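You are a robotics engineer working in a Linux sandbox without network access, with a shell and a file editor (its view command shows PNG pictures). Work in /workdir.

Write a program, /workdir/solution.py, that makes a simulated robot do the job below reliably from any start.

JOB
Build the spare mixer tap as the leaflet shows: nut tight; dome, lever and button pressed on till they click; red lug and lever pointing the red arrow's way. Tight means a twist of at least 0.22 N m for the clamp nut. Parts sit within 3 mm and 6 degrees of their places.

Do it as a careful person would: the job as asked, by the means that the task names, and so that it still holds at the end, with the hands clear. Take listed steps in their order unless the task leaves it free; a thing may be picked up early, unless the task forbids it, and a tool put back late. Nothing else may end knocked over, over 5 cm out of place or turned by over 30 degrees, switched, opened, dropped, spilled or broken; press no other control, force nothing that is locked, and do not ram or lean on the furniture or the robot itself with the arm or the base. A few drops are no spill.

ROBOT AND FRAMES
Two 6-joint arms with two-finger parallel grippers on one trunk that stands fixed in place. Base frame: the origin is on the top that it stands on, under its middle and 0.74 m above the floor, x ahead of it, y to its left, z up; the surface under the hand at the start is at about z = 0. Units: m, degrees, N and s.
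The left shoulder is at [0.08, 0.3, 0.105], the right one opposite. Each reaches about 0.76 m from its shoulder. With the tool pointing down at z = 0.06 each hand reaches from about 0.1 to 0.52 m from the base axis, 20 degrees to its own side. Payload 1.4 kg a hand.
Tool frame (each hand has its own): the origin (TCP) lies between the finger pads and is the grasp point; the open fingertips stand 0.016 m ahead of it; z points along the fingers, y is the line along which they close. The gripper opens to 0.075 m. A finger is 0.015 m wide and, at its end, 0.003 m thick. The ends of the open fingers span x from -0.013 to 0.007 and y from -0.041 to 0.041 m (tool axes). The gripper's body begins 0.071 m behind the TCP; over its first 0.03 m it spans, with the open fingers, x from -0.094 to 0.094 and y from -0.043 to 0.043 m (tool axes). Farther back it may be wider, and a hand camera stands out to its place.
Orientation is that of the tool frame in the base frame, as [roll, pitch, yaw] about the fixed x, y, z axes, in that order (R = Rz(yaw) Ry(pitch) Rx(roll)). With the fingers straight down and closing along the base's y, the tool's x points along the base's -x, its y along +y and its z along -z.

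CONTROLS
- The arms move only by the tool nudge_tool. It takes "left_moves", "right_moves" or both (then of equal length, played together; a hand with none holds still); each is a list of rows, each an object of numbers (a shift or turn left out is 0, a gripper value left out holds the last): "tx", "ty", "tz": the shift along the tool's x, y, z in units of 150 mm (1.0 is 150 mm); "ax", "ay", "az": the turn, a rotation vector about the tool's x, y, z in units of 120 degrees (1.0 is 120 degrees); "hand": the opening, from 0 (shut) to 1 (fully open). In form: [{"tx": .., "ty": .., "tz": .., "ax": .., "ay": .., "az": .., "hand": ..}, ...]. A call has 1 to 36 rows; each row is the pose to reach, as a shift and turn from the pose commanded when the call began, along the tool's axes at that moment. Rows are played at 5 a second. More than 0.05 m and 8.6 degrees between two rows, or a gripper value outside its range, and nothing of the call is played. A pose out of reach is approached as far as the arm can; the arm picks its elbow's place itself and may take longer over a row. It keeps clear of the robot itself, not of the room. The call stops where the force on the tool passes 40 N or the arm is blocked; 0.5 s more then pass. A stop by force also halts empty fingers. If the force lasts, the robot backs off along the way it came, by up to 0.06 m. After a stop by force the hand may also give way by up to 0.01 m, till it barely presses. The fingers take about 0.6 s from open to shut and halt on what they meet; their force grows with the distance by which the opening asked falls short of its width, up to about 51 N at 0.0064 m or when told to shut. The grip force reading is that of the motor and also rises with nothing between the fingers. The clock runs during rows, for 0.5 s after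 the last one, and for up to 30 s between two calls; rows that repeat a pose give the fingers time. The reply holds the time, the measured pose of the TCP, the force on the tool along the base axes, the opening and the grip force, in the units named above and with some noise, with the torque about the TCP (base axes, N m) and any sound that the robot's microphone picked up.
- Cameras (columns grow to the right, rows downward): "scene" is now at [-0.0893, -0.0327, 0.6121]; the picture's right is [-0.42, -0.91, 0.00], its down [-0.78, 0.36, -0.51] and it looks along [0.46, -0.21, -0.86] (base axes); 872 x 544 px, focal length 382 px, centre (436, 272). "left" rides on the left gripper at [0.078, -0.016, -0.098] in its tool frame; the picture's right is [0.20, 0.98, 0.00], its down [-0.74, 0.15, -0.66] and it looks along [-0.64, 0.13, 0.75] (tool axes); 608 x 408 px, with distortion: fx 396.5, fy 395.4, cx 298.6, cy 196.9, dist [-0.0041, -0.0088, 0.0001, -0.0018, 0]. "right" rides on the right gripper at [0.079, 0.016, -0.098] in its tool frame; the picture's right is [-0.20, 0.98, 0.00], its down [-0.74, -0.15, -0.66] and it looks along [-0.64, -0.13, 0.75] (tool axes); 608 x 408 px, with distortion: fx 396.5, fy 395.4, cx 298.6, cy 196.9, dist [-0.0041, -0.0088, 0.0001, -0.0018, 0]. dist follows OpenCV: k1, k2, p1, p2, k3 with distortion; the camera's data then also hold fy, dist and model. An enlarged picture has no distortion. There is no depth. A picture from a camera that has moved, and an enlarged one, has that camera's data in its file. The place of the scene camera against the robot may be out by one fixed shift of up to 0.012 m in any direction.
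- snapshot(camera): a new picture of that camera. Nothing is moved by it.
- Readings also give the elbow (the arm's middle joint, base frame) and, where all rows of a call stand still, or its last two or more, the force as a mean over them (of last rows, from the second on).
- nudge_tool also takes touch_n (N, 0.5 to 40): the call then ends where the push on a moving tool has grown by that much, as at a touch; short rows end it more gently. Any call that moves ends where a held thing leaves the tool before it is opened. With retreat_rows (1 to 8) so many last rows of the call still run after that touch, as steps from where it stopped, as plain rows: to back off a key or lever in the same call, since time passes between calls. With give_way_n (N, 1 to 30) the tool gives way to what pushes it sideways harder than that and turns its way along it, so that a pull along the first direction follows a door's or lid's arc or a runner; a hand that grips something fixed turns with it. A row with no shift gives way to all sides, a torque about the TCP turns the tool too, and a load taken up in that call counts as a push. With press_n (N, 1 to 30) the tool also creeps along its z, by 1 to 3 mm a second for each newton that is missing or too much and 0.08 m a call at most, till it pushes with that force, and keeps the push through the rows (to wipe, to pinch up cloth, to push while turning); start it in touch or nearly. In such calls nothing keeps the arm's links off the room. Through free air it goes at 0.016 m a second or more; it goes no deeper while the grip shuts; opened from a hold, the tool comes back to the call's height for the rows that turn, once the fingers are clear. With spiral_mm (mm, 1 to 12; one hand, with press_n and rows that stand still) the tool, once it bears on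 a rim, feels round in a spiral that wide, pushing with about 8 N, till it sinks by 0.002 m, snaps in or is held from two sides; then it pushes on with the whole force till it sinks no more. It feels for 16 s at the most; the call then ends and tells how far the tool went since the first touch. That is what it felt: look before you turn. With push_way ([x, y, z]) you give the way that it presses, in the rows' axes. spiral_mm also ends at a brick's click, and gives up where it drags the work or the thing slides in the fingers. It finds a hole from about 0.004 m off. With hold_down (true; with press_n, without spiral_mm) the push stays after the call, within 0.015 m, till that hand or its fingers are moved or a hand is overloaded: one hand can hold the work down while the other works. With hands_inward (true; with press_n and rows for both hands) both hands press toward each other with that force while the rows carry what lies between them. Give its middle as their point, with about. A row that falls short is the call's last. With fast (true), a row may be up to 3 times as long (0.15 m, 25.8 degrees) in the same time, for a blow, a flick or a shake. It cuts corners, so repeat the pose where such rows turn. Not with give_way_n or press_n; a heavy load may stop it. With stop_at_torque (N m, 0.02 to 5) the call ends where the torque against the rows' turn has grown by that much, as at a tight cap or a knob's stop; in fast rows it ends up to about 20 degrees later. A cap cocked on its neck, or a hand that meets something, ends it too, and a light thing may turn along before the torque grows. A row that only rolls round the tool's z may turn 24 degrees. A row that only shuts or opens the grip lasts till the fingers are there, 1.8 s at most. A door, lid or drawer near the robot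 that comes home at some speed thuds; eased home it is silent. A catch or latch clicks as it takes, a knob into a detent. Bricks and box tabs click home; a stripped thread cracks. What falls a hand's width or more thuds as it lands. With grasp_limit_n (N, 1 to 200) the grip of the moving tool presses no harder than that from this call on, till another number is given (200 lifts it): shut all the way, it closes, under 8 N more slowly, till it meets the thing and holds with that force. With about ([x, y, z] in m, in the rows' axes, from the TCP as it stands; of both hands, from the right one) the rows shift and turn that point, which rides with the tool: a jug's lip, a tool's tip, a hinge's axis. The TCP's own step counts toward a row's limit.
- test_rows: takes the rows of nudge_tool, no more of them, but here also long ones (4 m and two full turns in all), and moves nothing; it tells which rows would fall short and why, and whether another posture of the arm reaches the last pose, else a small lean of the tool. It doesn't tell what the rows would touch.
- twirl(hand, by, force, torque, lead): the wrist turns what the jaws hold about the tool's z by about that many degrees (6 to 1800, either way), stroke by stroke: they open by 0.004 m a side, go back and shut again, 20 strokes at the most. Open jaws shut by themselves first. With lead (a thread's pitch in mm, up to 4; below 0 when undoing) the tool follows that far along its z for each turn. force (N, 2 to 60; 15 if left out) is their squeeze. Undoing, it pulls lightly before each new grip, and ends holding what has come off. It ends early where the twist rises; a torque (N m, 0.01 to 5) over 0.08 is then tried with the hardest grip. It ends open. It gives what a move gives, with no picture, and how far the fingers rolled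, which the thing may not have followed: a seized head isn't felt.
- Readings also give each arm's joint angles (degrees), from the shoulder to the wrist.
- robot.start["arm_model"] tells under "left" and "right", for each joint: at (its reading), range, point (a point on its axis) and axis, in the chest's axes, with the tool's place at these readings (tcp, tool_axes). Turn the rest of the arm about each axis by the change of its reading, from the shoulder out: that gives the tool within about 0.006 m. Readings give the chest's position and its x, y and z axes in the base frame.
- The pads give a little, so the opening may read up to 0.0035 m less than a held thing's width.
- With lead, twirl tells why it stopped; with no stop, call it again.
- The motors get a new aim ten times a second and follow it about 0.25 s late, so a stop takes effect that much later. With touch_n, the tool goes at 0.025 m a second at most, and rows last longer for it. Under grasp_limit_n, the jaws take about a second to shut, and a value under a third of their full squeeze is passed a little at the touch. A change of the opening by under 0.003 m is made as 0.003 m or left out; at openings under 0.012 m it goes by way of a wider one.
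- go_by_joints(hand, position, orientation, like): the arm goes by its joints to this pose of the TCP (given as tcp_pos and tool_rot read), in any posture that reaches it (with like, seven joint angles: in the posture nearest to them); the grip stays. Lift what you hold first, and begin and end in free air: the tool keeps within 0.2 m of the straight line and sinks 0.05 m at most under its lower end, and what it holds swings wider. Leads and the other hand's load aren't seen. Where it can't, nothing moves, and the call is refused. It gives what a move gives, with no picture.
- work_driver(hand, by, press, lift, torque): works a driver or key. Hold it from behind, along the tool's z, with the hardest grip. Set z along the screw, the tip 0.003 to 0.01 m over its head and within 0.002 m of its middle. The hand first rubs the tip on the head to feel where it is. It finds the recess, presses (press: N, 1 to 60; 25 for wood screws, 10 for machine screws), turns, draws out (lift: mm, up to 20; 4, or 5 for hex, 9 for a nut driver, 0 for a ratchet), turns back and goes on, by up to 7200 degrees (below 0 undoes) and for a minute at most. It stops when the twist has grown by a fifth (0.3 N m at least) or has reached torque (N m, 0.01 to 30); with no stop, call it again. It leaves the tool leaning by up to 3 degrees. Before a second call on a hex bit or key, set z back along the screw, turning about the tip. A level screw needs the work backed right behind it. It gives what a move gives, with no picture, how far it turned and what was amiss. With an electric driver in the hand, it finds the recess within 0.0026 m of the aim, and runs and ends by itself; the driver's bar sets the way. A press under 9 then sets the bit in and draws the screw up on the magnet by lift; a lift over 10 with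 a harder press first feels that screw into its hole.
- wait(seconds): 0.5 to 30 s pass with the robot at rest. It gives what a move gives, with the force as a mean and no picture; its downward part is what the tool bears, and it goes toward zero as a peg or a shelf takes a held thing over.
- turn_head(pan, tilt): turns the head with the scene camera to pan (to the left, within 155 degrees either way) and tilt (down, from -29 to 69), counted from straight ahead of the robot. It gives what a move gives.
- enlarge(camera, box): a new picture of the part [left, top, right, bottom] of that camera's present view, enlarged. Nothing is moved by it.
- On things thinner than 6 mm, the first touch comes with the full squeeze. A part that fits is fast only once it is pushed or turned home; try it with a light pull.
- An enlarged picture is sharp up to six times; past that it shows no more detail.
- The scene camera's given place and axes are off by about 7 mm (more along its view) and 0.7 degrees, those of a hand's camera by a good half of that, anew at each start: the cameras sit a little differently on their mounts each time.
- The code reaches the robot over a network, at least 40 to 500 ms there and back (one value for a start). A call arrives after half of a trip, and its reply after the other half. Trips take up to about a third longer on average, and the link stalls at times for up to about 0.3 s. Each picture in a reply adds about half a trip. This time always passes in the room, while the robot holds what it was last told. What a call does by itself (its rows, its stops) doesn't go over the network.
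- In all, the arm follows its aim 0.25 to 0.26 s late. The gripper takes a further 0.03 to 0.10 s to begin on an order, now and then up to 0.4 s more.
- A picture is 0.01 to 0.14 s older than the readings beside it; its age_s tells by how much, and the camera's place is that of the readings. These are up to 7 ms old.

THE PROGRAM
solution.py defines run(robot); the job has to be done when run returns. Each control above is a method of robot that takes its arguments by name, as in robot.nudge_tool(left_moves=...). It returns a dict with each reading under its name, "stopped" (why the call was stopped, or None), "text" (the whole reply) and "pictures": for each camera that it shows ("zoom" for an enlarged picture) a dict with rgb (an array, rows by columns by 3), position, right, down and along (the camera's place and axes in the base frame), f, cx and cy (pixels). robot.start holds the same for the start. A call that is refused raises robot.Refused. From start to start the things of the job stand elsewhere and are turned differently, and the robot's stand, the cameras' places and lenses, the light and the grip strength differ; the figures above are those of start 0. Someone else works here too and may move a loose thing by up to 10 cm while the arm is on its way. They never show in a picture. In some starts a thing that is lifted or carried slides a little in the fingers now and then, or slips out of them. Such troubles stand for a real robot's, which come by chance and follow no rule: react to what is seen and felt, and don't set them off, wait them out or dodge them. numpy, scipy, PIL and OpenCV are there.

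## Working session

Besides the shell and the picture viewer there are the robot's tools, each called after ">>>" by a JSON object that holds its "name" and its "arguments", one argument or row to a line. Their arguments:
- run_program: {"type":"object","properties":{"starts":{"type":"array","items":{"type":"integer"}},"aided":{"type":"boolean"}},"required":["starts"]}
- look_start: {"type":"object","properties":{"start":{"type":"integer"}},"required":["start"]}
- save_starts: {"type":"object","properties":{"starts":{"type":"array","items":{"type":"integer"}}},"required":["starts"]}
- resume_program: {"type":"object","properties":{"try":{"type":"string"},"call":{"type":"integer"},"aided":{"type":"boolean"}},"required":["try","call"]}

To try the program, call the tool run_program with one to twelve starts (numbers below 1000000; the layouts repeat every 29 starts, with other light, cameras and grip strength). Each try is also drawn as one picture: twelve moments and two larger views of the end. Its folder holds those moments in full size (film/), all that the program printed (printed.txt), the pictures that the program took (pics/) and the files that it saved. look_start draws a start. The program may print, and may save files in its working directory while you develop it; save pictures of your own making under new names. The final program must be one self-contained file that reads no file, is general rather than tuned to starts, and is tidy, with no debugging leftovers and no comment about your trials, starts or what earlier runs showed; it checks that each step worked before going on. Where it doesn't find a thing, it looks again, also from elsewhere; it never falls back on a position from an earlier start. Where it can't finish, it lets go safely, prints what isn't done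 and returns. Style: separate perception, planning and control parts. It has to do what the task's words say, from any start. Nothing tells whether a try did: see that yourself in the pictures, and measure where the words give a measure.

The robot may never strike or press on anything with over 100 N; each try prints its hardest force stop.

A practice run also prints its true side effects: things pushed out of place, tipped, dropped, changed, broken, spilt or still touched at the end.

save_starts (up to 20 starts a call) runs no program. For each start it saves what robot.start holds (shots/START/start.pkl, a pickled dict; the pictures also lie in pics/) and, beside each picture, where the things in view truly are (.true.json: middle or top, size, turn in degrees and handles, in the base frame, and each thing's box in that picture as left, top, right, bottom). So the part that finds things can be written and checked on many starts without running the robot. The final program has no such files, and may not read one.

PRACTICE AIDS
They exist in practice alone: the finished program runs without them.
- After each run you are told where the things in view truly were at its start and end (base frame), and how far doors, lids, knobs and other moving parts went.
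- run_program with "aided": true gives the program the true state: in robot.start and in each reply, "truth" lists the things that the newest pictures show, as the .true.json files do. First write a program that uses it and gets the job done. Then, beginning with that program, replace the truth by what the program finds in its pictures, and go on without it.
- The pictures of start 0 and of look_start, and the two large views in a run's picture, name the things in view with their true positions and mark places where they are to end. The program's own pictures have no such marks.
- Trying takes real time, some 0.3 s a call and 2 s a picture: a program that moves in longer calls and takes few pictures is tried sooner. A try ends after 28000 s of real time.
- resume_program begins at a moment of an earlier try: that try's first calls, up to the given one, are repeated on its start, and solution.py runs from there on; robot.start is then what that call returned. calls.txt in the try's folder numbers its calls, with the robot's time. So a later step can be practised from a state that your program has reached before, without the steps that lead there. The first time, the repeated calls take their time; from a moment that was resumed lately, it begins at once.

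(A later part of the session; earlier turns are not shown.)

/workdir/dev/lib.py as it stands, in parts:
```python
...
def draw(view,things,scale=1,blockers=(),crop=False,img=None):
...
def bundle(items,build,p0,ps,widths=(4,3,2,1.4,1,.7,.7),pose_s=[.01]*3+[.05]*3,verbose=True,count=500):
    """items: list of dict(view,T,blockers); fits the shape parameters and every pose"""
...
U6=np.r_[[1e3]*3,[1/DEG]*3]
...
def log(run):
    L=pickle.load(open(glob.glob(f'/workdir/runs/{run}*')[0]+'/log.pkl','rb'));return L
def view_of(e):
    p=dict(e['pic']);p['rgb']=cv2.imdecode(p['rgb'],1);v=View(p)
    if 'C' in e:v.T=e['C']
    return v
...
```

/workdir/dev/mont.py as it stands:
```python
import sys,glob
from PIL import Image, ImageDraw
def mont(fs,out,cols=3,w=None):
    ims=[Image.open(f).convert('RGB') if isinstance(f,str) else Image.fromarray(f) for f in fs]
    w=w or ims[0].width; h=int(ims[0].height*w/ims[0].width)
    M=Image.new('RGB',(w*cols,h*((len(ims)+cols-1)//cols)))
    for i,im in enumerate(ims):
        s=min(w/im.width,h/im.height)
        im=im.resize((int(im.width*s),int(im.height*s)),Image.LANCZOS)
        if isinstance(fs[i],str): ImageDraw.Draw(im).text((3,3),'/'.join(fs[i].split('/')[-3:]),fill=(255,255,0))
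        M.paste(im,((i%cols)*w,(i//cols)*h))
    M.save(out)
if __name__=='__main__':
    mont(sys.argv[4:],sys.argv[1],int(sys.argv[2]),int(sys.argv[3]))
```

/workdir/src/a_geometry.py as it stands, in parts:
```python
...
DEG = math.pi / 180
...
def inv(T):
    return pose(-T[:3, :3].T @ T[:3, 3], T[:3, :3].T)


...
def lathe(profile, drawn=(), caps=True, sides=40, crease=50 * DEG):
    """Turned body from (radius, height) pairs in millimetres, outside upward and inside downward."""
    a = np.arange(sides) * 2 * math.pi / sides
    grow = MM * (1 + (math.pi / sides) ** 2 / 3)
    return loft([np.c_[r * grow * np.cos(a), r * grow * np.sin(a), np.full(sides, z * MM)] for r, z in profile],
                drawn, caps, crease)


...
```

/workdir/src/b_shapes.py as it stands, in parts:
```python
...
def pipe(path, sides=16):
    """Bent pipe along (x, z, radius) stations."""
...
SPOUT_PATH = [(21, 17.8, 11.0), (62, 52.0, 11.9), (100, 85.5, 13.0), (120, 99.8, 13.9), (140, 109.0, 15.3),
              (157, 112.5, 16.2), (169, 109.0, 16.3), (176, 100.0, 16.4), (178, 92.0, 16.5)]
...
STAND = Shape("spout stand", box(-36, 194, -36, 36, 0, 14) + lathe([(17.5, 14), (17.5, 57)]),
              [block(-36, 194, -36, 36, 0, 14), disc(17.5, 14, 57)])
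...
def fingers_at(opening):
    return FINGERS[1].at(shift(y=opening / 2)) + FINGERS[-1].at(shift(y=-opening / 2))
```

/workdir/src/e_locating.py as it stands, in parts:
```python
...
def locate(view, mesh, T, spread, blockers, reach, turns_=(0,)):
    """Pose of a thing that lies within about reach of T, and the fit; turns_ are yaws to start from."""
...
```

```bash
cd /workdir; grep -v "held 0\|fingers miss\|settled" runs/013_start28/printed.txt | cut -c1-190 | head -95
```

```text
== bearing ring right 0.50660751555993 False 315
[179 257s] locate 0.92 371 [-0.1  -2.34  3.13 -0.73  0.29  0.  ]
[186 271s] fitlook 0.77 0.63 tap [-0.69  0.55  0.65 -0.02  0.13 -0.23]
[191 276s] fitlook 0.74 0.60 tap [-0.52  0.5   1.22  0.05  0.04 -0.28]
[194 279s] fitlook 0.77 0.62 tap [-0.65  0.88  1.43  0.06  0.02 -0.25]
   [195 281s] lower want 15.7 got 14.2 miss [-0.18 -0.28 -1.53 -0.16 -0.04  0.15] F [0.6 2.  0.8] M [0.   0.   0.01] op 47.5 14.1
[196 281s] fitlook 0.79 0.64 tap [-0.59  0.61  1.31  0.09  0.02 -0.29]
   truth bearing ring [0.308, 0.119, 0.06] 164.0 1 [0.056, 0.065] {}
   truth bearing ring [0.309, 0.12, 0.123] -118.0 0 [0.118, 0.127] {}
   [198 284s] lower want 4.0 got 6.3 miss [-0.59 -0.67  2.27  0.1  -0.08  0.01] F [0.4 2.  2. ] M [-0.04  0.04 -0.01] op 47.5 13.5
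   truth bearing ring [0.308, 0.119, 0.06] 164.0 1 [0.056, 0.065] {}
   truth bearing ring [0.308, 0.119, 0.115] -118.0 0 [0.111, 0.119] {}
   [200 285s] lower want 1.0 got 6.0 miss [-0.4  -0.99  4.97  0.28 -0.17  0.02] F [-0.9  1.4  1.7] M [-0.07  0.    0.  ] op 47.5 14.1
   truth bearing ring [0.308, 0.119, 0.06] 164.0 1 [0.056, 0.065] {}
   truth bearing ring [0.308, 0.119, 0.115] -118.0 0 [0.111, 0.119] {}
   truth bearing ring [0.308, 0.119, 0.06] 164.0 1 [0.056, 0.065] {}
   truth bearing ring [0.308, 0.118, 0.11] -119.0 2 [0.105, 0.114] {}
== cartridge left 2.820084511408696 False 25
[209 298s] locate 0.82 277 [ 0.44 -1.82  0.26 -0.22  0.09 -0.24]
[217 310s] fitlook 0.77 0.64 tap [ 1.67  0.02  0.16 -0.1   0.12 -0.01]
[222 316s] fitlook 0.77 0.69 tap [ 1.05 -0.71  0.15 -0.11  0.09 -0.07]
[227 321s] fitlook 0.79 0.67 tap [ 1.46 -0.34 -0.06 -0.1   0.05  0.04]
[232 326s] fitlook 0.78 0.70 tap [ 1.38 -0.48  0.09 -0.12  0.08  0.05]
   [237 333s] lower want 19.5 got 20.6 miss [-0.16 -0.81  1.05 -0.2  -0.21 -0.2 ] F [ 0.   0.2 -0.2] M [ 0.02 -0.03  0.02] op 6.1 42.2
[238 333s] fitlook 0.78 0.73 tap [ 1.55  0.16  0.24 -0.14  0.23 -0.02]
   truth tap cartridge [0.307, 0.118, 0.149] -90.0 1 [0.123, 0.175] {}
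   [240 336s] lower want 3.0 got 3.1 miss [-0.45 -0.19  0.08  0.2  -0.15 -0.08] F [ 0.9 -1.   0.5] M [-0.01  0.02  0.  ] op 6.1 42.3
   truth tap cartridge [0.306, 0.119, 0.131] -91.0 1 [0.105, 0.157] {}
   [242 338s] lower want 0.0 got 2.1 miss [-0.96  0.1   2.08 -0.2  -0.32 -0.11] F [-0.3  0.7  3.8] M [0.01 0.   0.03] op 6.1 42.2
   truth tap cartridge [0.306, 0.119, 0.131] -91.0 0 [0.105, 0.157] {}
   truth tap cartridge [0.306, 0.119, 0.131] -91.0 0 [0.105, 0.157] {}
== clamp nut left 0.11989274181795945 False 316
[250 345s] locate 0.84 311 [ 1.06  0.51  5.26 -0.29  0.01  0.  ]
[258 358s] fitlook 0.94 0.56 tap [ 1.54  0.85  0.74 -0.1   0.08  0.15]
[263 362s] fitlook 0.96 0.49 tap [-0.26  0.65  0.76 -0.1  -0.14 -0.01]
[266 365s] fitlook 0.96 0.54 tap [ 0.2   0.01  1.09 -0.05  0.09  0.04]
[269 368s] fitlook 0.95 0.51 tap [ 0.15  0.39  1.06 -0.13  0.15  0.04]
   [273 373s] lower want 25.0 got 22.5 miss [-2.25  1.55 -2.49  0.33  0.59  0.14] F [ 1.4 -0.8  0.2] M [-0.01  0.01 -0.03] op 43.6 29.6
[274 373s] fitlook 0.89 0.50 tap [ 0.61  1.51  0.4  -0.14 -0.2   0.08]
   truth clamp nut [0.305, 0.119, 0.153] 131.0 1 [0.143, 0.162] {}
   [276 376s] lower want 3.0 got 1.3 miss [-0.38  1.15 -1.68  0.45  0.3  -0.04] F [ 1.5 -0.6 -0.3] M [0.03 0.05 0.01] op 43.6 29.5
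   truth clamp nut [0.308, 0.118, 0.131] 131.0 0 [0.122, 0.141] {}
   [278 378s] lower want 0.0 got -0.3 miss [-0.65  1.15 -0.28  0.08 -0.17 -0.04] F [-1.3  0.7  1.7] M [-0.05 -0.13 -0.05] op 43.6 29.9
   truth clamp nut [0.308, 0.118, 0.13] 131.0 0 [0.121, 0.139] {}
   truth clamp nut [0.308, 0.118, 0.13] 131.0 0 [0.121, 0.139] {}
stroke 145 5 180.0
   [289 396s] stroke 0 turned 180 dz -1.7 miss [-0.86  0.3  -1.3  -0.18  0.44  0.19] F [-1.8 -0.6  0.6] M [ 0.03 -0.02  0.07] op 43.3 35.6
   truth clamp nut [0.308, 0.118, 0.13] -49.0 0 [0.121, 0.139] {}
   [296 413s] stroke 1 turned 180 dz -1.7 miss [-1.02 -0.08 -2.22 -0.04  0.44  0.38] F [-1.6  0.3  0.8] M [ 0.01 -0.09  0.07] op 43.3 38.9
   truth clamp nut [0.308, 0.118, 0.129] 132.0 0 [0.12, 0.138] {}
   [303 429s] stroke 2 turned 180 dz -1.2 miss [-0.98 -1.17 -1.88 -0.02  0.28  0.39] F [ 0.7 -0.9  2.8] M [0.15 0.12 0.08] op 43.3 39.3
   truth clamp nut [0.308, 0.118, 0.128] -47.0 0 [0.119, 0.137] {}
   [310 446s] stroke 3 turned 180 dz -1.5 miss [-0.98 -1.06 -1.65 -0.08  0.23  0.1 ] F [ 2.4 -1.1  3.5] M [0.19 0.23 0.04] op 43.2 39.0
   truth clamp nut [0.308, 0.118, 0.127] 134.0 0 [0.118, 0.137] {}
   [317 462s] stroke 4 turned 180 dz -1.5 miss [-0.89 -0.96 -1.48 -0.02  0.31 -0.01] F [1.6 0.  2.6] M [ 0.18  0.12 -0.02] op 43.2 38.5
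   truth clamp nut [0.308, 0.118, 0.127] -44.0 0 [0.118, 0.136] {}
   [324 478s] stroke 5 turned 180 dz -1.4 miss [-1.1  -0.35 -1.53 -0.02  0.31  0.09] F [-0.6  1.   0.5] M [0.05 0.01 0.05] op 42.9 38.1
   truth clamp nut [0.308, 0.118, 0.126] 138.0 0 [0.117, 0.135] {}
  [330 489.8] stopped in row 5 (left hand): the torque grew by the amount asked; the commanded pose is now the measured one stopped in row 5 (left hand): the torque grew by the amount asked;
   [330 490s] stroke 6 turned 23 dz 0.1 miss [0. 0. 0. 0. 0. 0.] F [ 1.  -0.9 -0.2] M [-0.16  0.04 -0.13] op 42.6 37.3
   truth clamp nut [0.308, 0.118, 0.126] 117.0 0 [0.117, 0.135] {}
   truth clamp nut [0.308, 0.118, 0.126] 117.0 0 [0.117, 0.135] {}
== dome right 0.21878591693939237 False 291
[339 500s] locate 0.70 251 [ 1.43 -2.01  2.23 -0.43 -0.19  0.  ]
[346 512s] fitlook 0.79 0.57 tap [-1.25 -0.11  0.29  0.25 -0.12 -0.01]
[351 517s] fitlook 0.81 0.58 tap [-0.88  0.16  1.76  0.32 -0.22  0.05]
[356 522s] fitlook 0.81 0.60 tap [-0.09 -1.01  0.99  0.2  -0.14  0.05]
[361 527s] fitlook 0.81 0.58 tap [-0.18 -0.79  0.61  0.2  -0.13  0.08]
   [362 529s] lower want 33.5 got 28.1 miss [-0.02 -0.76 -5.38 -0.86  0.48  0.14] F [ 0.1 -0.6  0.2] M [-0.01  0.    0.01] op 49.9 49.7
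[363 529s] fitlook 0.86 0.54 tap [ 0.86 -0.7   0.05  0.3  -0.   -0.07]
   truth dome cover [0.308, 0.117, 0.154] 122.0 1 [0.141, 0.167] {}
   [365 532s] lower want 3.0 got 2.6 miss [-0.09 -0.14 -0.41 -0.32  0.06  0.13] F [0.2 0.8 0.8] M [-0.01  0.    0.  ] op 49.9 49.7
   truth dome cover [0.308, 0.118, 0.129] 122.0 0 [0.116, 0.141] {}
   [367 534s] lower want 0.0 got 1.7 miss [-0.3  -0.08  1.67  0.07 -0.04  0.28] F [0.6 0.8 5.1] M [-0.08  0.01  0.  ] op 49.9 49.8
   truth dome cover [0.308, 0.118, 0.129] 122.0 0 [0.115, 0.142] {}
   [369 536s] lower want 0.0 got 1.2 miss [-0.49 -0.3   1.17  0.07 -0.04  0.38] F [0.2 0.9 7.7] M [-0.09  0.07 -0.01] op 49.9 49.9
   truth dome cover [0.308, 0.118, 0.128] 122.0 1 [0.115, 0.142] {}
   [371 538s] lower want 0.0 got -0.0 miss [ 0.02 -0.92 -0.01 -0.1   0.05  0.27] F [-1.1 -1.8  9.4] M [-0.04  0.01 -0.02] op 49.9 49.9
   truth dome cover [0.308, 0.118, 0.128] 122.0 1 [0.115, 0.141] {}
   [373 540s] lower want 0.0 got -0.5 miss [-0.48 -1.04 -0.51 -0.28  0.14  0.37] F [ 0.6  1.  14.9] M [-0.04  0.05  0.03] op 49.9 49.5
   truth dome cover [0.308, 0.118, 0.128] 122.0 0 [0.115, 0.141] {}
  [375 541.6] None heard: snap
   [375 542s] lower want 0.0 got -2.8 miss [-2.06 -1.61 -2.81 -0.68  0.25  0.42] F [-0.4 -0.5 17.3] M [-0.13  0.05 -0.08] op 49.9 49.4
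   truth dome cover [0.308, 0.118, 0.127] 122.0 0 [0.114, 0.14] {}
   [377 544s] lower want 0.0 got -5.4 miss [-2.33 -3.07 -5.37 -1.21  0.53  0.41] F [-0.9  0.3 21. ] M [-0.1   0.01 -0.07] op 49.9 50.5
   truth dome cover [0.308, 0.118, 0.127] 122.0 0 [0.114, 0.14] {}
   [379 545s] lower want 0.0 got -10.3 miss [ -2.6   -3.4  -10.26  -1.61   0.84   0.44] F [ 1.   1.2 25.9] M [-0.16 -0.06 -0.03] op 49.9 49.9
   truth dome cover [0.308, 0.118, 0.127] 122.0 0 [0.114, 0.14] {}
   truth dome cover [0.308, 0.118, 0.127] 122.0 0 [0.115, 0.14] {}
== lever right 2.515687080018056 True 109
[388 558s] locate 0.55 202 [ 3.27 -3.73  1.81 -0.23  0.13  1.69]
Traceback (most recent call last):
  File "solution.py", line 1650, in dev_main
    try: body(w)
         ~~~~^^^
```

```bash
cd /workdir/dev; python - <<'E'
from lib import *
fs=sorted(glob.glob('/workdir/runs/013_start28/fit_*.jpg'));print([f[-11:-4] for f in fs])
import itertools
sel=[f for f in fs if 'loc' in f]+[f for f in fs if f.endswith('fit.jpg')][::2]
mont(sorted(sel)[:16],'/tmp/a.png',4,440)
E
```

```text
['179_loc', '186_fit', '86_held', '191_fit', '91_held', '194_fit', '94_held', '196_fit', '96_held', '209_loc', '217_fit', '17_held', '222_fit', '22_held', '227_fit', '27_held', '232_fit', '32_held', '238_fit', '38_held', '250_loc', '258_fit', '58_held', '263_fit', '63_held', '266_fit', '66_held', '269_fit', '69_held', '274_fit', '74_held', '339_loc', '346_fit', '46_held', '351_fit', '51_held', '356_fit', '56_held', '361_fit', '61_held', '363_fit', '63_held', '388_loc']
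```

View /tmp/a.png

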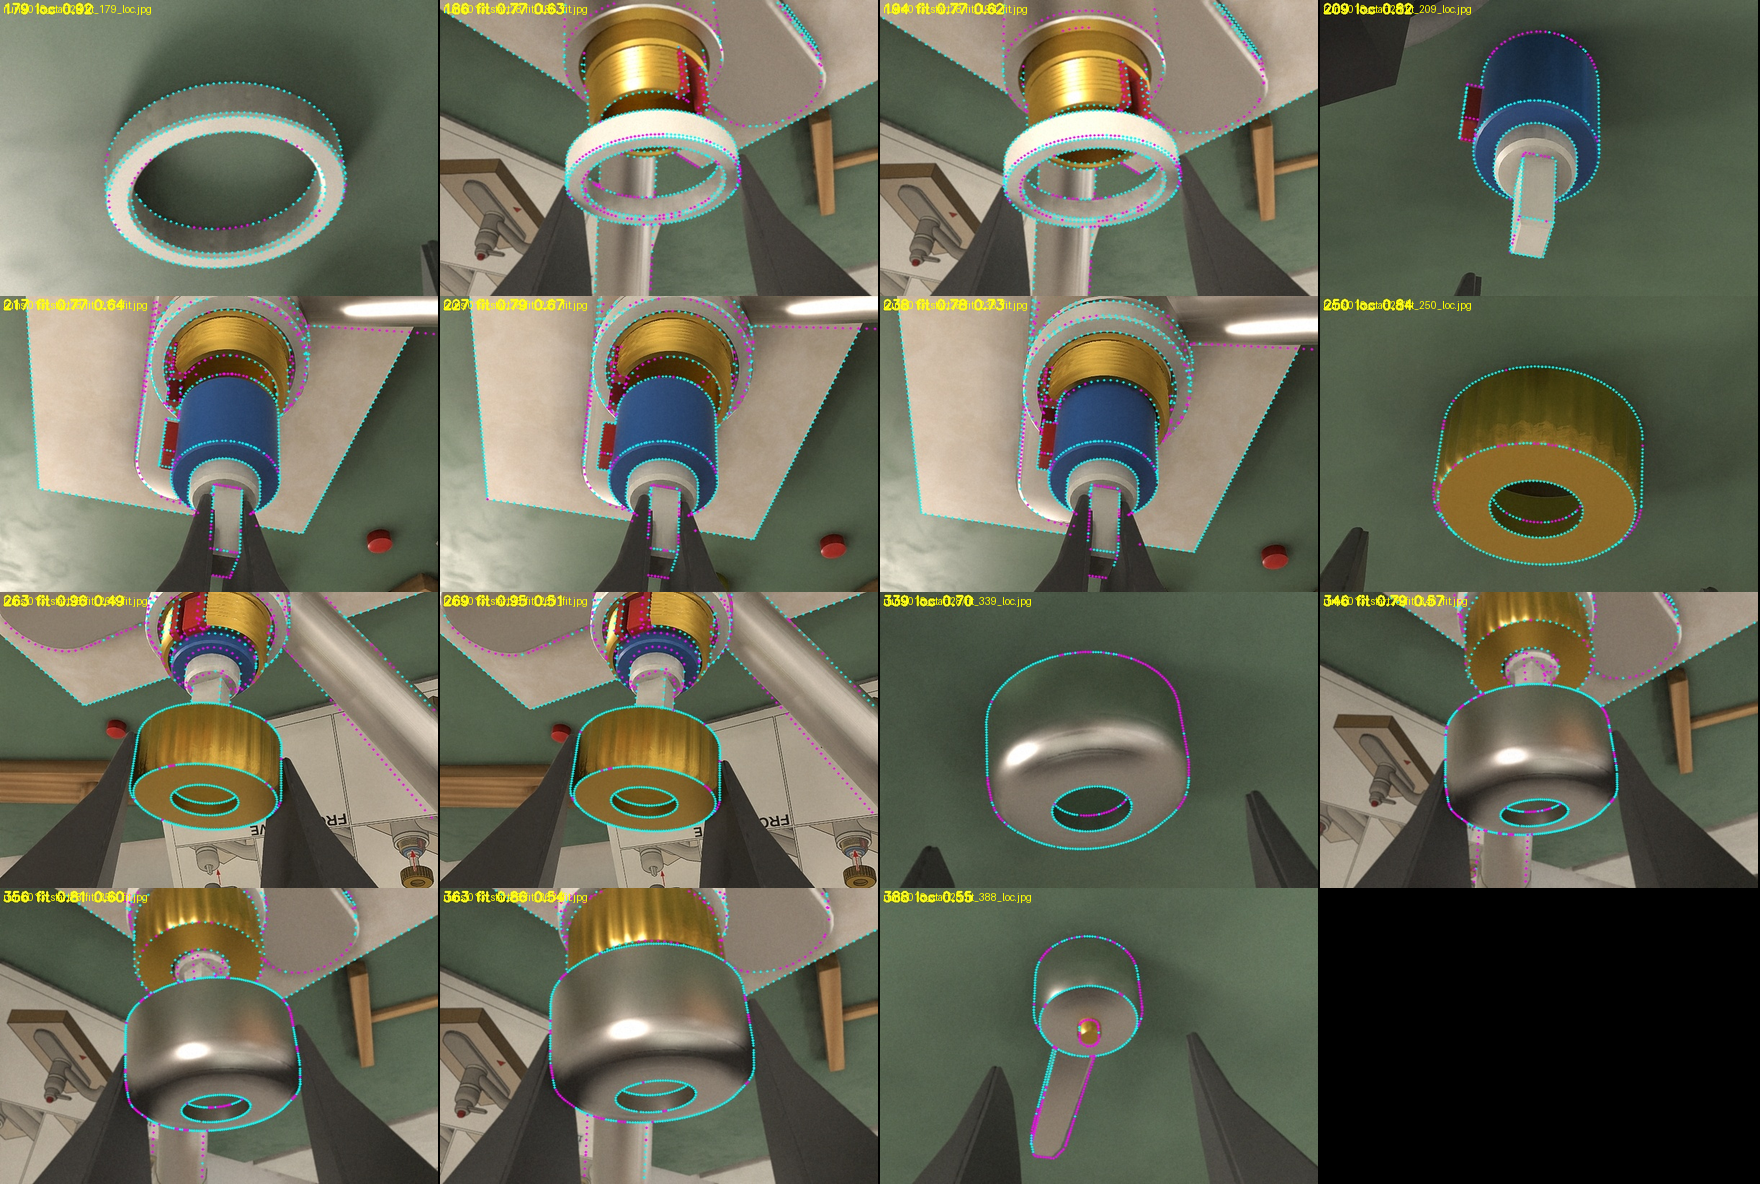

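```bash
cd /workdir/dev; python - <<'E'
from lib import *
fs=[f'/workdir/runs/007_start8/pics/{n:03d}_zoom.png' for n in (26,31,36)]+['/workdir/runs/013_start28/pics/'+f for f in sorted(os.listdir('/workdir/runs/013_start28/pics')) if f.endswith('png')][-1:]
L=log('011_start28');ims=[view_of(e).rgb for e in L if 'pic' in e and 104<e['n']<124]
L=log('011_start24');ims+=[view_of(e).rgb for e in L if 'pic' in e and 118<e['n']<135]
print(len(ims))
mont(fs+ims[:1]+ims[1::2][:11],'/tmp/a.png',4,450)
E
sed -n 1,40p shp2.py
```

```text
22
from shp1 import *
p0=np.array([36.65,18.72,17.75,14.2,65.2,94.3,107.7,122.4,1.4,16.39,119.7,15.02,121.5,13.78,17.56,3.59,5.95,108.56,122.57,109.09,95.73,53.55,73.47,10.98,2.79,10.68])
ps=np.array([1,.5,.5,.2,1,1,2,2,.1,.5,2,.2,.3,1,1,1,1,2,2,2,1,1,1,1,.5,1])
B=pose((.267,.002,.002))@turn_z(math.pi)
I=items_for(L6[:4],B,post(p0))
v=load('../runs/003_start8/pics/007_zoom.png');J=[dict(view=v,T=moved(inv(v.T)@pose((.269,.002,0))@turn_z(math.pi),[0.0077,-0.0069,-0.0064,0.0203,0.0148,0.0015]))]
ALL=pickle.load(open('/tmp/board_all.pkl','rb'));W=[i for i in ALL[19] if i['sup']>.83]
p=bundle(I+J+W,post,p0,ps,widths=(2,2,1.4,1.4,1,1,1,.7,.7))
D=[draw(i['view'],[(post(p),i['T'])],1) for i in I[:2]]
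def ring(p):
    ro,ri,h,c=p
    return lathe([(ri,0),(ro,0),(ro,h-c),(ro-c,h),(ri+c,h),(ri,h-c),(ri,0)],caps=False,crease=60*DEG,drawn=(3,4))
def nut(p):
    ro,rt,h,zc,rh,t=p
    return lathe([(ro,0),(ro,zc),(rt,h),(rh,h),(rh,h-t)],drawn=(2,3,4),crease=80*DEG)
def dome(p):
    ro,z1,r2,z2,r3,z3,r4,h,rh,t=p
    return lathe([(ro,0),(ro,z1),(r2,z2),(r3,z3),(r4,h),(rh,h),(rh,h-t)],crease=80*DEG)
def button(p):
    ro,z1,r2,z2,h=p
    return lathe([(ro,0),(ro,z1),(r2,z2),(.3,h)],drawn=(1,),crease=80*DEG)
def cart(p):
    ro,h1,c,rc,h2,c2,sx,sy,h,lx,ly,lz0,lz1=p
    return lathe([(ro,0),(ro,h1-c),(ro-c,h1),(rc,h1),(rc,h2-c2),(rc-c2,h2)],crease=80*DEG,drawn=(1,))+box(-sx,sx,-sy,sy,h2,h)+box(13,lx,-ly,ly,lz0,lz1)
def lever(p):
    ro,z1,rt,z2,z3,rp,h,L,w,w2,za,zb,za2,zb2,L1=p
    return lathe([(ro,0),(ro,z1),(rt,z2),(rp,z3),(rp,h-.8),(rp-.6,h)],drawn=(2,),crease=70*DEG)+loft([np.array([(x,-y,a),(x,y,a),(x,y,b),(x,-y,b)])*MM for x,y,a,b in ((15,w,za,zb),(L1,w,za2,zb2),(L,w2,za2+.8,zb2))])
for name,fn,p0,ps,es,W in [
 ('ring',ring,[24,19.2,8,.6],[.1,.5,.5,.2],L6[7:9],pose((.131,.029,0))),
 ('nut',nut,[21.2,20.3,18,17,9,3],[.2,.5,.3,1,1,1],L6[4:6],pose((.4,-.06,0))),
 ('dome',dome,[25,18,24,22,21,25,17,26,9,3],[.1,1,.5,1,.5,1,1,.3,1,1],L6[6:7],pose((.605,-.237,0))),
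 ('button',button,[8.5,8.5,5,10,10.5],[.1,1,.5,.5,.3],L7[0:2],pose((.219,-.194,0))),
 ('cart',cart,[13.8,26,.8,8,31,.8,4,4.5,52,17,3,10,22],[.2,2,.3,1,2,.3,1,1,.3,.5,1,2,2],L7[2:4],pose((.2155,-.3346,0))@turn_z(-165*DEG)),
 ('lever',lever,[18,20,15,26,28,3.3,34,68,7.5,4,18,23,24,29,60],[.1,2,1,1,1,.5,.3,.5,1,1,3,3,3,3,3],L7[4:7],pose((.2885,-.3129,0))@turn_z(-105*DEG))]:
    print(name);I=items_for(es,W,fn(np.array(p0,float)),reach=90,settle=14)
    p=bundle(I,fn,p0,ps,widths=(8,6,4,3,2,1.4,1,1,.7,.7))
    for i in I:
        o=offset(i['view'].T@i['T0'],i['view'].T@i['T']);print('  ',(o[:3]*1e3).round(1),(o[3:]/DEG).round(1))
    D+=[draw(i['view'],[(fn(p),i['T'])],1,crop=True) for i in I[:2]]
mont(D,'/tmp/a.png',4,450)
```

View /tmp/a.png

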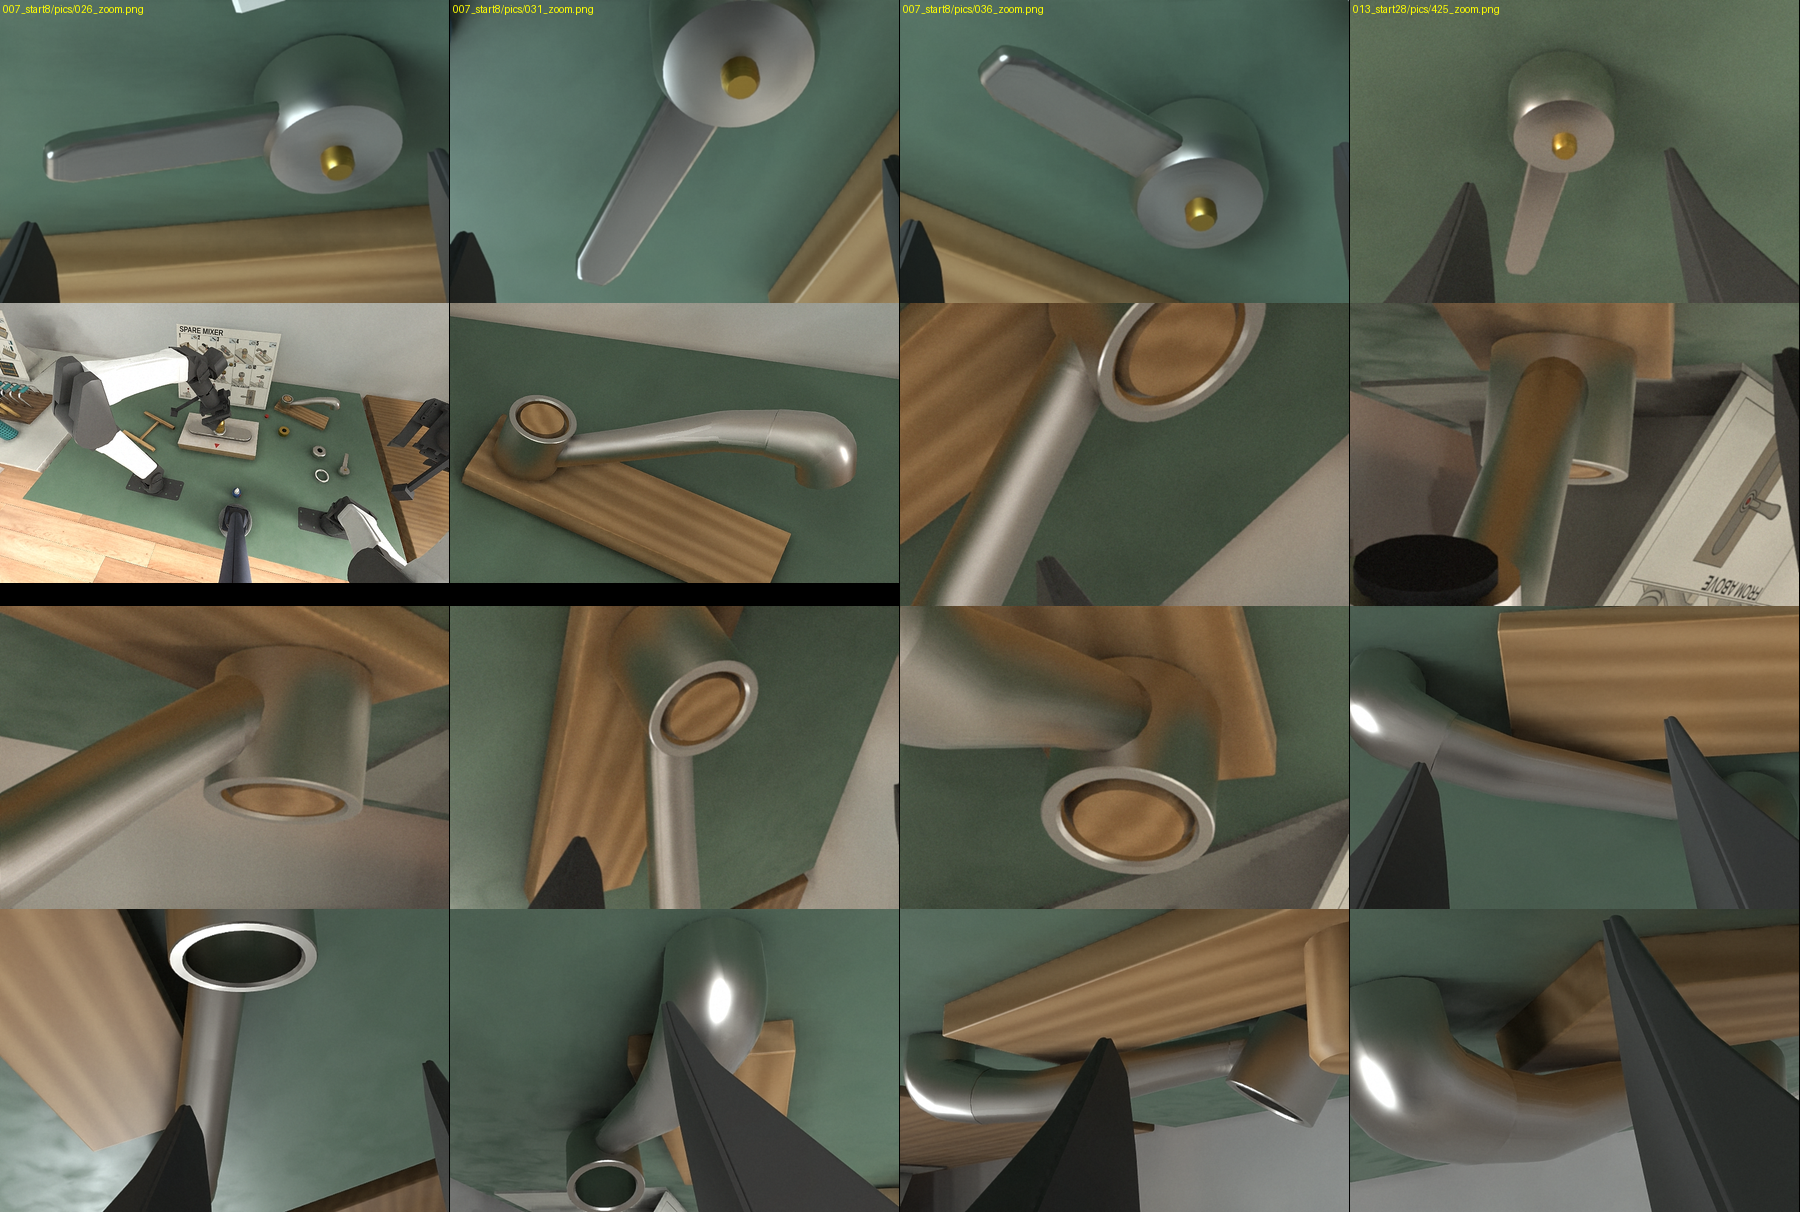

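```bash
cd /workdir/dev; sed -n 1,31p shp1.py; cat > v.py <<'E'
from lib import *
def spout(p):
    ro,h,rt,ri,ci=p[:5];path=np.array(p[5:]).reshape(-1,3)
    return lathe([(ri,h-ci),(ri,0),(ro,0),(ro,h-1),(rt,h),(ri+ci,h),(ri,h-ci)],drawn=(0,4,5),caps=False,crease=80*DEG)+pipe(path)
P=np.array([(24,20.3,11.0)]+SPOUT_PATH[1:])
p0=np.r_[24.6,41.4,23.8,19.3,.8,P.ravel()]
S=np.tile([.0,1.5,.6],(len(P),1));S[-3:,0]=1.5
ps=np.r_[.1,.5,.5,.3,.3,S.ravel()]
I=[]
for run,lo,hi in (('011_start28',104,127),('011_start24',118,138),('011_start28',141,150)):
    L=log(run)
    for e in L:
        if 'C' in e and lo<e['n']<hi:
            v=view_of(e);W=e['world'];T=[t[1] for t in W['things'] if t[0]=='spout'][0];bl=[]
            if e['side']!='scene':bl=[(fingers_at(e['opening']),inv(e['mount']))]
            elif W['loads']:
                s,(i,h)=list(W['loads'].items())[0];T=e['tools'][s][0]@h
            bl+=[(STAND.mesh,inv(v.T)@t[1]) for t in W['things'] if t[0]=='spout stand']
            T1,f=locate(v,spout(p0),T,[.004]*3+[.02]*3,bl,.01)
            print(run,e['n'],'%.2f'%f.support,f.count,f.x*U6)
            if f.support>.42:I.append(dict(view=v,T=inv(v.T)@T1,blockers=bl,T0=T1,s=[.003]*3+[.015]*3))
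p=bundle(I,spout,p0,ps,widths=(4,3,2,2,1.4,1,1,.7))
print(p[5:].reshape(-1,3).round(1).tolist())
mont([draw(i['view'],[(spout(p),i['T'])],1,i['blockers']) for i in I[:20]],'/tmp/a.png',5,400)
E
time python v.py
```

```text
from lib import *
L6=pickle.load(open('../runs/006_start8/log.pkl','rb'));L7=pickle.load(open('../runs/007_start8/log.pkl','rb'))
def items_for(es,W,m,reach=50,spread=[.003]*3+[.004]*3,settle=10):
    out=[]
    for e in es:
        v=View(e['pic']);v.T=e['C'];T0=inv(v.T)@W
        f=Fit(lambda x:[(v,m,moved(T0,x))],spread).slide(reach).settle(settle)
        out.append(dict(view=v,T=moved(T0,f.x),T0=T0,s=[.002]*3+[.001]*3))
    return out
def show(items,m,out='/tmp/a.png',cols=2,w=760,scale=2):
    mont([draw(i['view'],[(m,i['T'])],scale) for i in items],out,cols,w)
    for i in items:
        if 'T0' in i: o=offset(i['view'].T@i['T0'],i['view'].T@i['T']);print((o[:3]*1e3).round(1),(o[3:]/DEG).round(1))
def post(p):
    h,ro,rt,ri,z1,z2,zs,top,ow,rtop,zt,rin,zin,sx0,sx1,sy0,sy1,sz0,sz1,zs2,pin,ax0,ax1,aw,pr,ph=p
    m=box(-80,80,-150,150,0,h)
    m=m+lathe([(ro,h),(ro,z1-ow),(ro,z1+ow),(ro,z2-ow),(ro,z2+ow),(ro,zs),(rt,zs2),(rt,zt),(rtop,top),(rin,top),(ri,zin),(ri,100)],drawn=(1,2,3,4,10),crease=80*DEG)
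    m=m+box(sx0,sx1,sy0,sy1,sz0,sz1)+box(sx0,sx1,-sy1,-sy0,sz0,sz1)
    for s in(-1,1): m=m+lathe([(pr,h),(pr,h+ph-4),(1.2,h+ph)],sides=12).at(shift(0,s*pin*MM,0))
    m=m+Mesh(np.array([(ax0,-aw,h+.1),(ax1,0,h+.1),(ax0,aw,h+.1)])*MM,[(0,1,2)],[(0,1),(1,2),(0,2)])
    return m
if __name__=='__main__':
  p0=np.array([37,18.7,17.6,14.5,65.5,94.5,108.5,126,1.1,16,123,15.2,125,13.8,17.3,3.7,6,110,126.5,110,95.8,53.8,73.7,10.8,2.7,10.5])
  ps=np.array([1,.5,.5,.5,2,2,2,2,.3,.5,2,.5,2,1,1,1,1,2,2,2,1,1,1,1,.5,1])
  B=pose((.269,.002,0))@turn_z(math.pi)
  I=items_for(L6[:4],B,post(p0))
  p=bundle(I,post,p0,ps,widths=(6,4,3,2,1.4,1,.7))
  v=load('../runs/003_start8/pics/007_zoom.png');J=[dict(view=v,T=moved(inv(v.T)@B,[0.0077,-0.0069,-0.0064,0.0203,0.0148,0.0015]))]
  ALL=pickle.load(open('/tmp/board_all.pkl','rb'));W=[i for i in ALL[19] if i['sup']>.83]
  p=bundle(I+J+W,post,p,ps,widths=(2,2,1.4,1.4,1,1,1,.7,.7))
  show(I,post(p))
011_start28 108 0.66 221 [-3.8131  1.9274  3.1357 -0.2952 -0.6951 -0.0546]
011_start28 110 0.68 179 [ 2.0098 -2.2939 -0.1439 -0.4907 -0.0655  0.1659]
011_start28 111 0.74 157 [ 2.109  -2.466  -0.2759 -0.5819 -0.3037  0.3066]
011_start28 113 0.36 90 [ 2.2957 -8.7686 -1.7996 -0.1226  0.2913 -0.9502]
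011_start28 114 0.50 114 [ 5.1192 -1.8277 -2.9325 -0.0812  0.6771  0.2682]
011_start28 116 0.59 187 [ 3.9028 -2.6793 -1.8496 -0.1584 -0.2306  0.4044]
011_start28 117 0.67 170 [ 2.948  -3.0247 -1.3449  0.0808  0.3038  0.6072]
011_start28 119 0.71 212 [ 3.132   0.1805  0.3523 -0.108  -0.1565  0.5664]
011_start28 120 0.72 164 [ 2.9678 -0.1818  0.4894 -0.7859 -0.0847  0.3168]
011_start28 122 0.51 134 [ 3.2262 -4.9826  1.0881 -0.8713 -0.1716 -1.2081]
011_start28 123 0.68 181 [ 3.1789 -4.4898  1.0666 -0.0801 -0.1416  0.61  ]
011_start28 126 0.75 60 [ 2.6801 -4.4359 -0.4653  0.4997 -0.2665 -0.0182]
011_start24 119 0.75 257 [ 0.4181  0.8735  0.6353  0.4142 -0.325  -0.9556]
011_start24 121 0.81 129 [ 0.1791 -2.6214  2.1126 -0.2788 -0.4808  0.9652]
011_start24 122 0.92 83 [-0.9097 -3.1533  3.1357 -0.2594 -0.0748  0.6377]
011_start24 124 0.86 184 [ 1.2433 -1.4269  4.7653 -1.0285 -0.2538  0.9712]
011_start24 125 0.82 210 [ 1.2175 -1.2298  5.0065 -0.9955 -0.2461  1.0458]
011_start24 128 0.57 177 [ 2.4628 -0.7279  1.7309  0.1925 -0.6359  0.338 ]
011_start24 129 0.67 163 [ 0.4865 -5.6691  3.0807  0.0134 -0.4514  1.1991]
011_start24 131 0.64 184 [ 1.1682 -2.1011  3.1314  0.8976  0.3221  0.0396]
011_start24 132 0.69 146 [ 0.1491 -1.4918  3.1125  0.5034  0.4385 -0.0249]
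011_start24 134 0.36 51 [ 2.9943 -1.6505 -2.3657 -1.3458  0.4589 -0.4657]
011_start24 135 0.71 37 [ 2.29   -2.7995  1.2798  0.3801 -0.2788  0.178 ]
011_start24 137 0.74 174 [-1.3145 -3.8685  3.9896  0.0945 -0.7948  1.2773]
011_start28 142 0.76 175 [-2.8641 -0.1539  2.899   0.3657 -0.7915  0.9286]
011_start28 145 0.81 185 [-2.9958 -0.7952  3.6419  0.3865 -1.0987  1.0924]
011_start28 149 0.79 182 [-3.4979  0.4003  3.1461  0.5511 -1.2686  0.3546]
p [ 24.78  40.1   24.7   19.29   1.17  24.    19.73  11.38  62.    50.11  11.9  100.    82.61  13.16 120.    97.15  13.61 140.   105.91  15.68 157.   111.2   17.61 169.35
 108.23  17.66 173.55 101.23  17.24 177.98  91.2   16.41] 
 sd [0.03 0.05 0.03 0.02 0.01 0.   0.06 0.03 0.   0.08 0.02 0.   0.12 0.02 0.   0.15 0.04 0.   0.16 0.04 0.   0.18 0.05 0.22 0.22 0.08 0.27 0.51 0.06 0.15 0.19 0.06] 
 support [0.82 0.86 0.91 0.64 0.67 0.81 0.81 0.76 0.61 0.76 0.82 0.87 0.88 0.95 0.96 0.93 0.83 0.83 0.75 0.75 0.74 0.92 0.85 0.83 0.84]
[[24.0, 19.7, 11.4], [62.0, 50.1, 11.9], [100.0, 82.6, 13.2], [120.0, 97.1, 13.6], [140.0, 105.9, 15.7], [157.0, 111.2, 17.6], [169.3, 108.2, 17.7], [173.5, 101.2, 17.2], [178.0, 91.2, 16.4]]
real	0m3.890s
user	0m5.278s
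sys	0m0.220s
```

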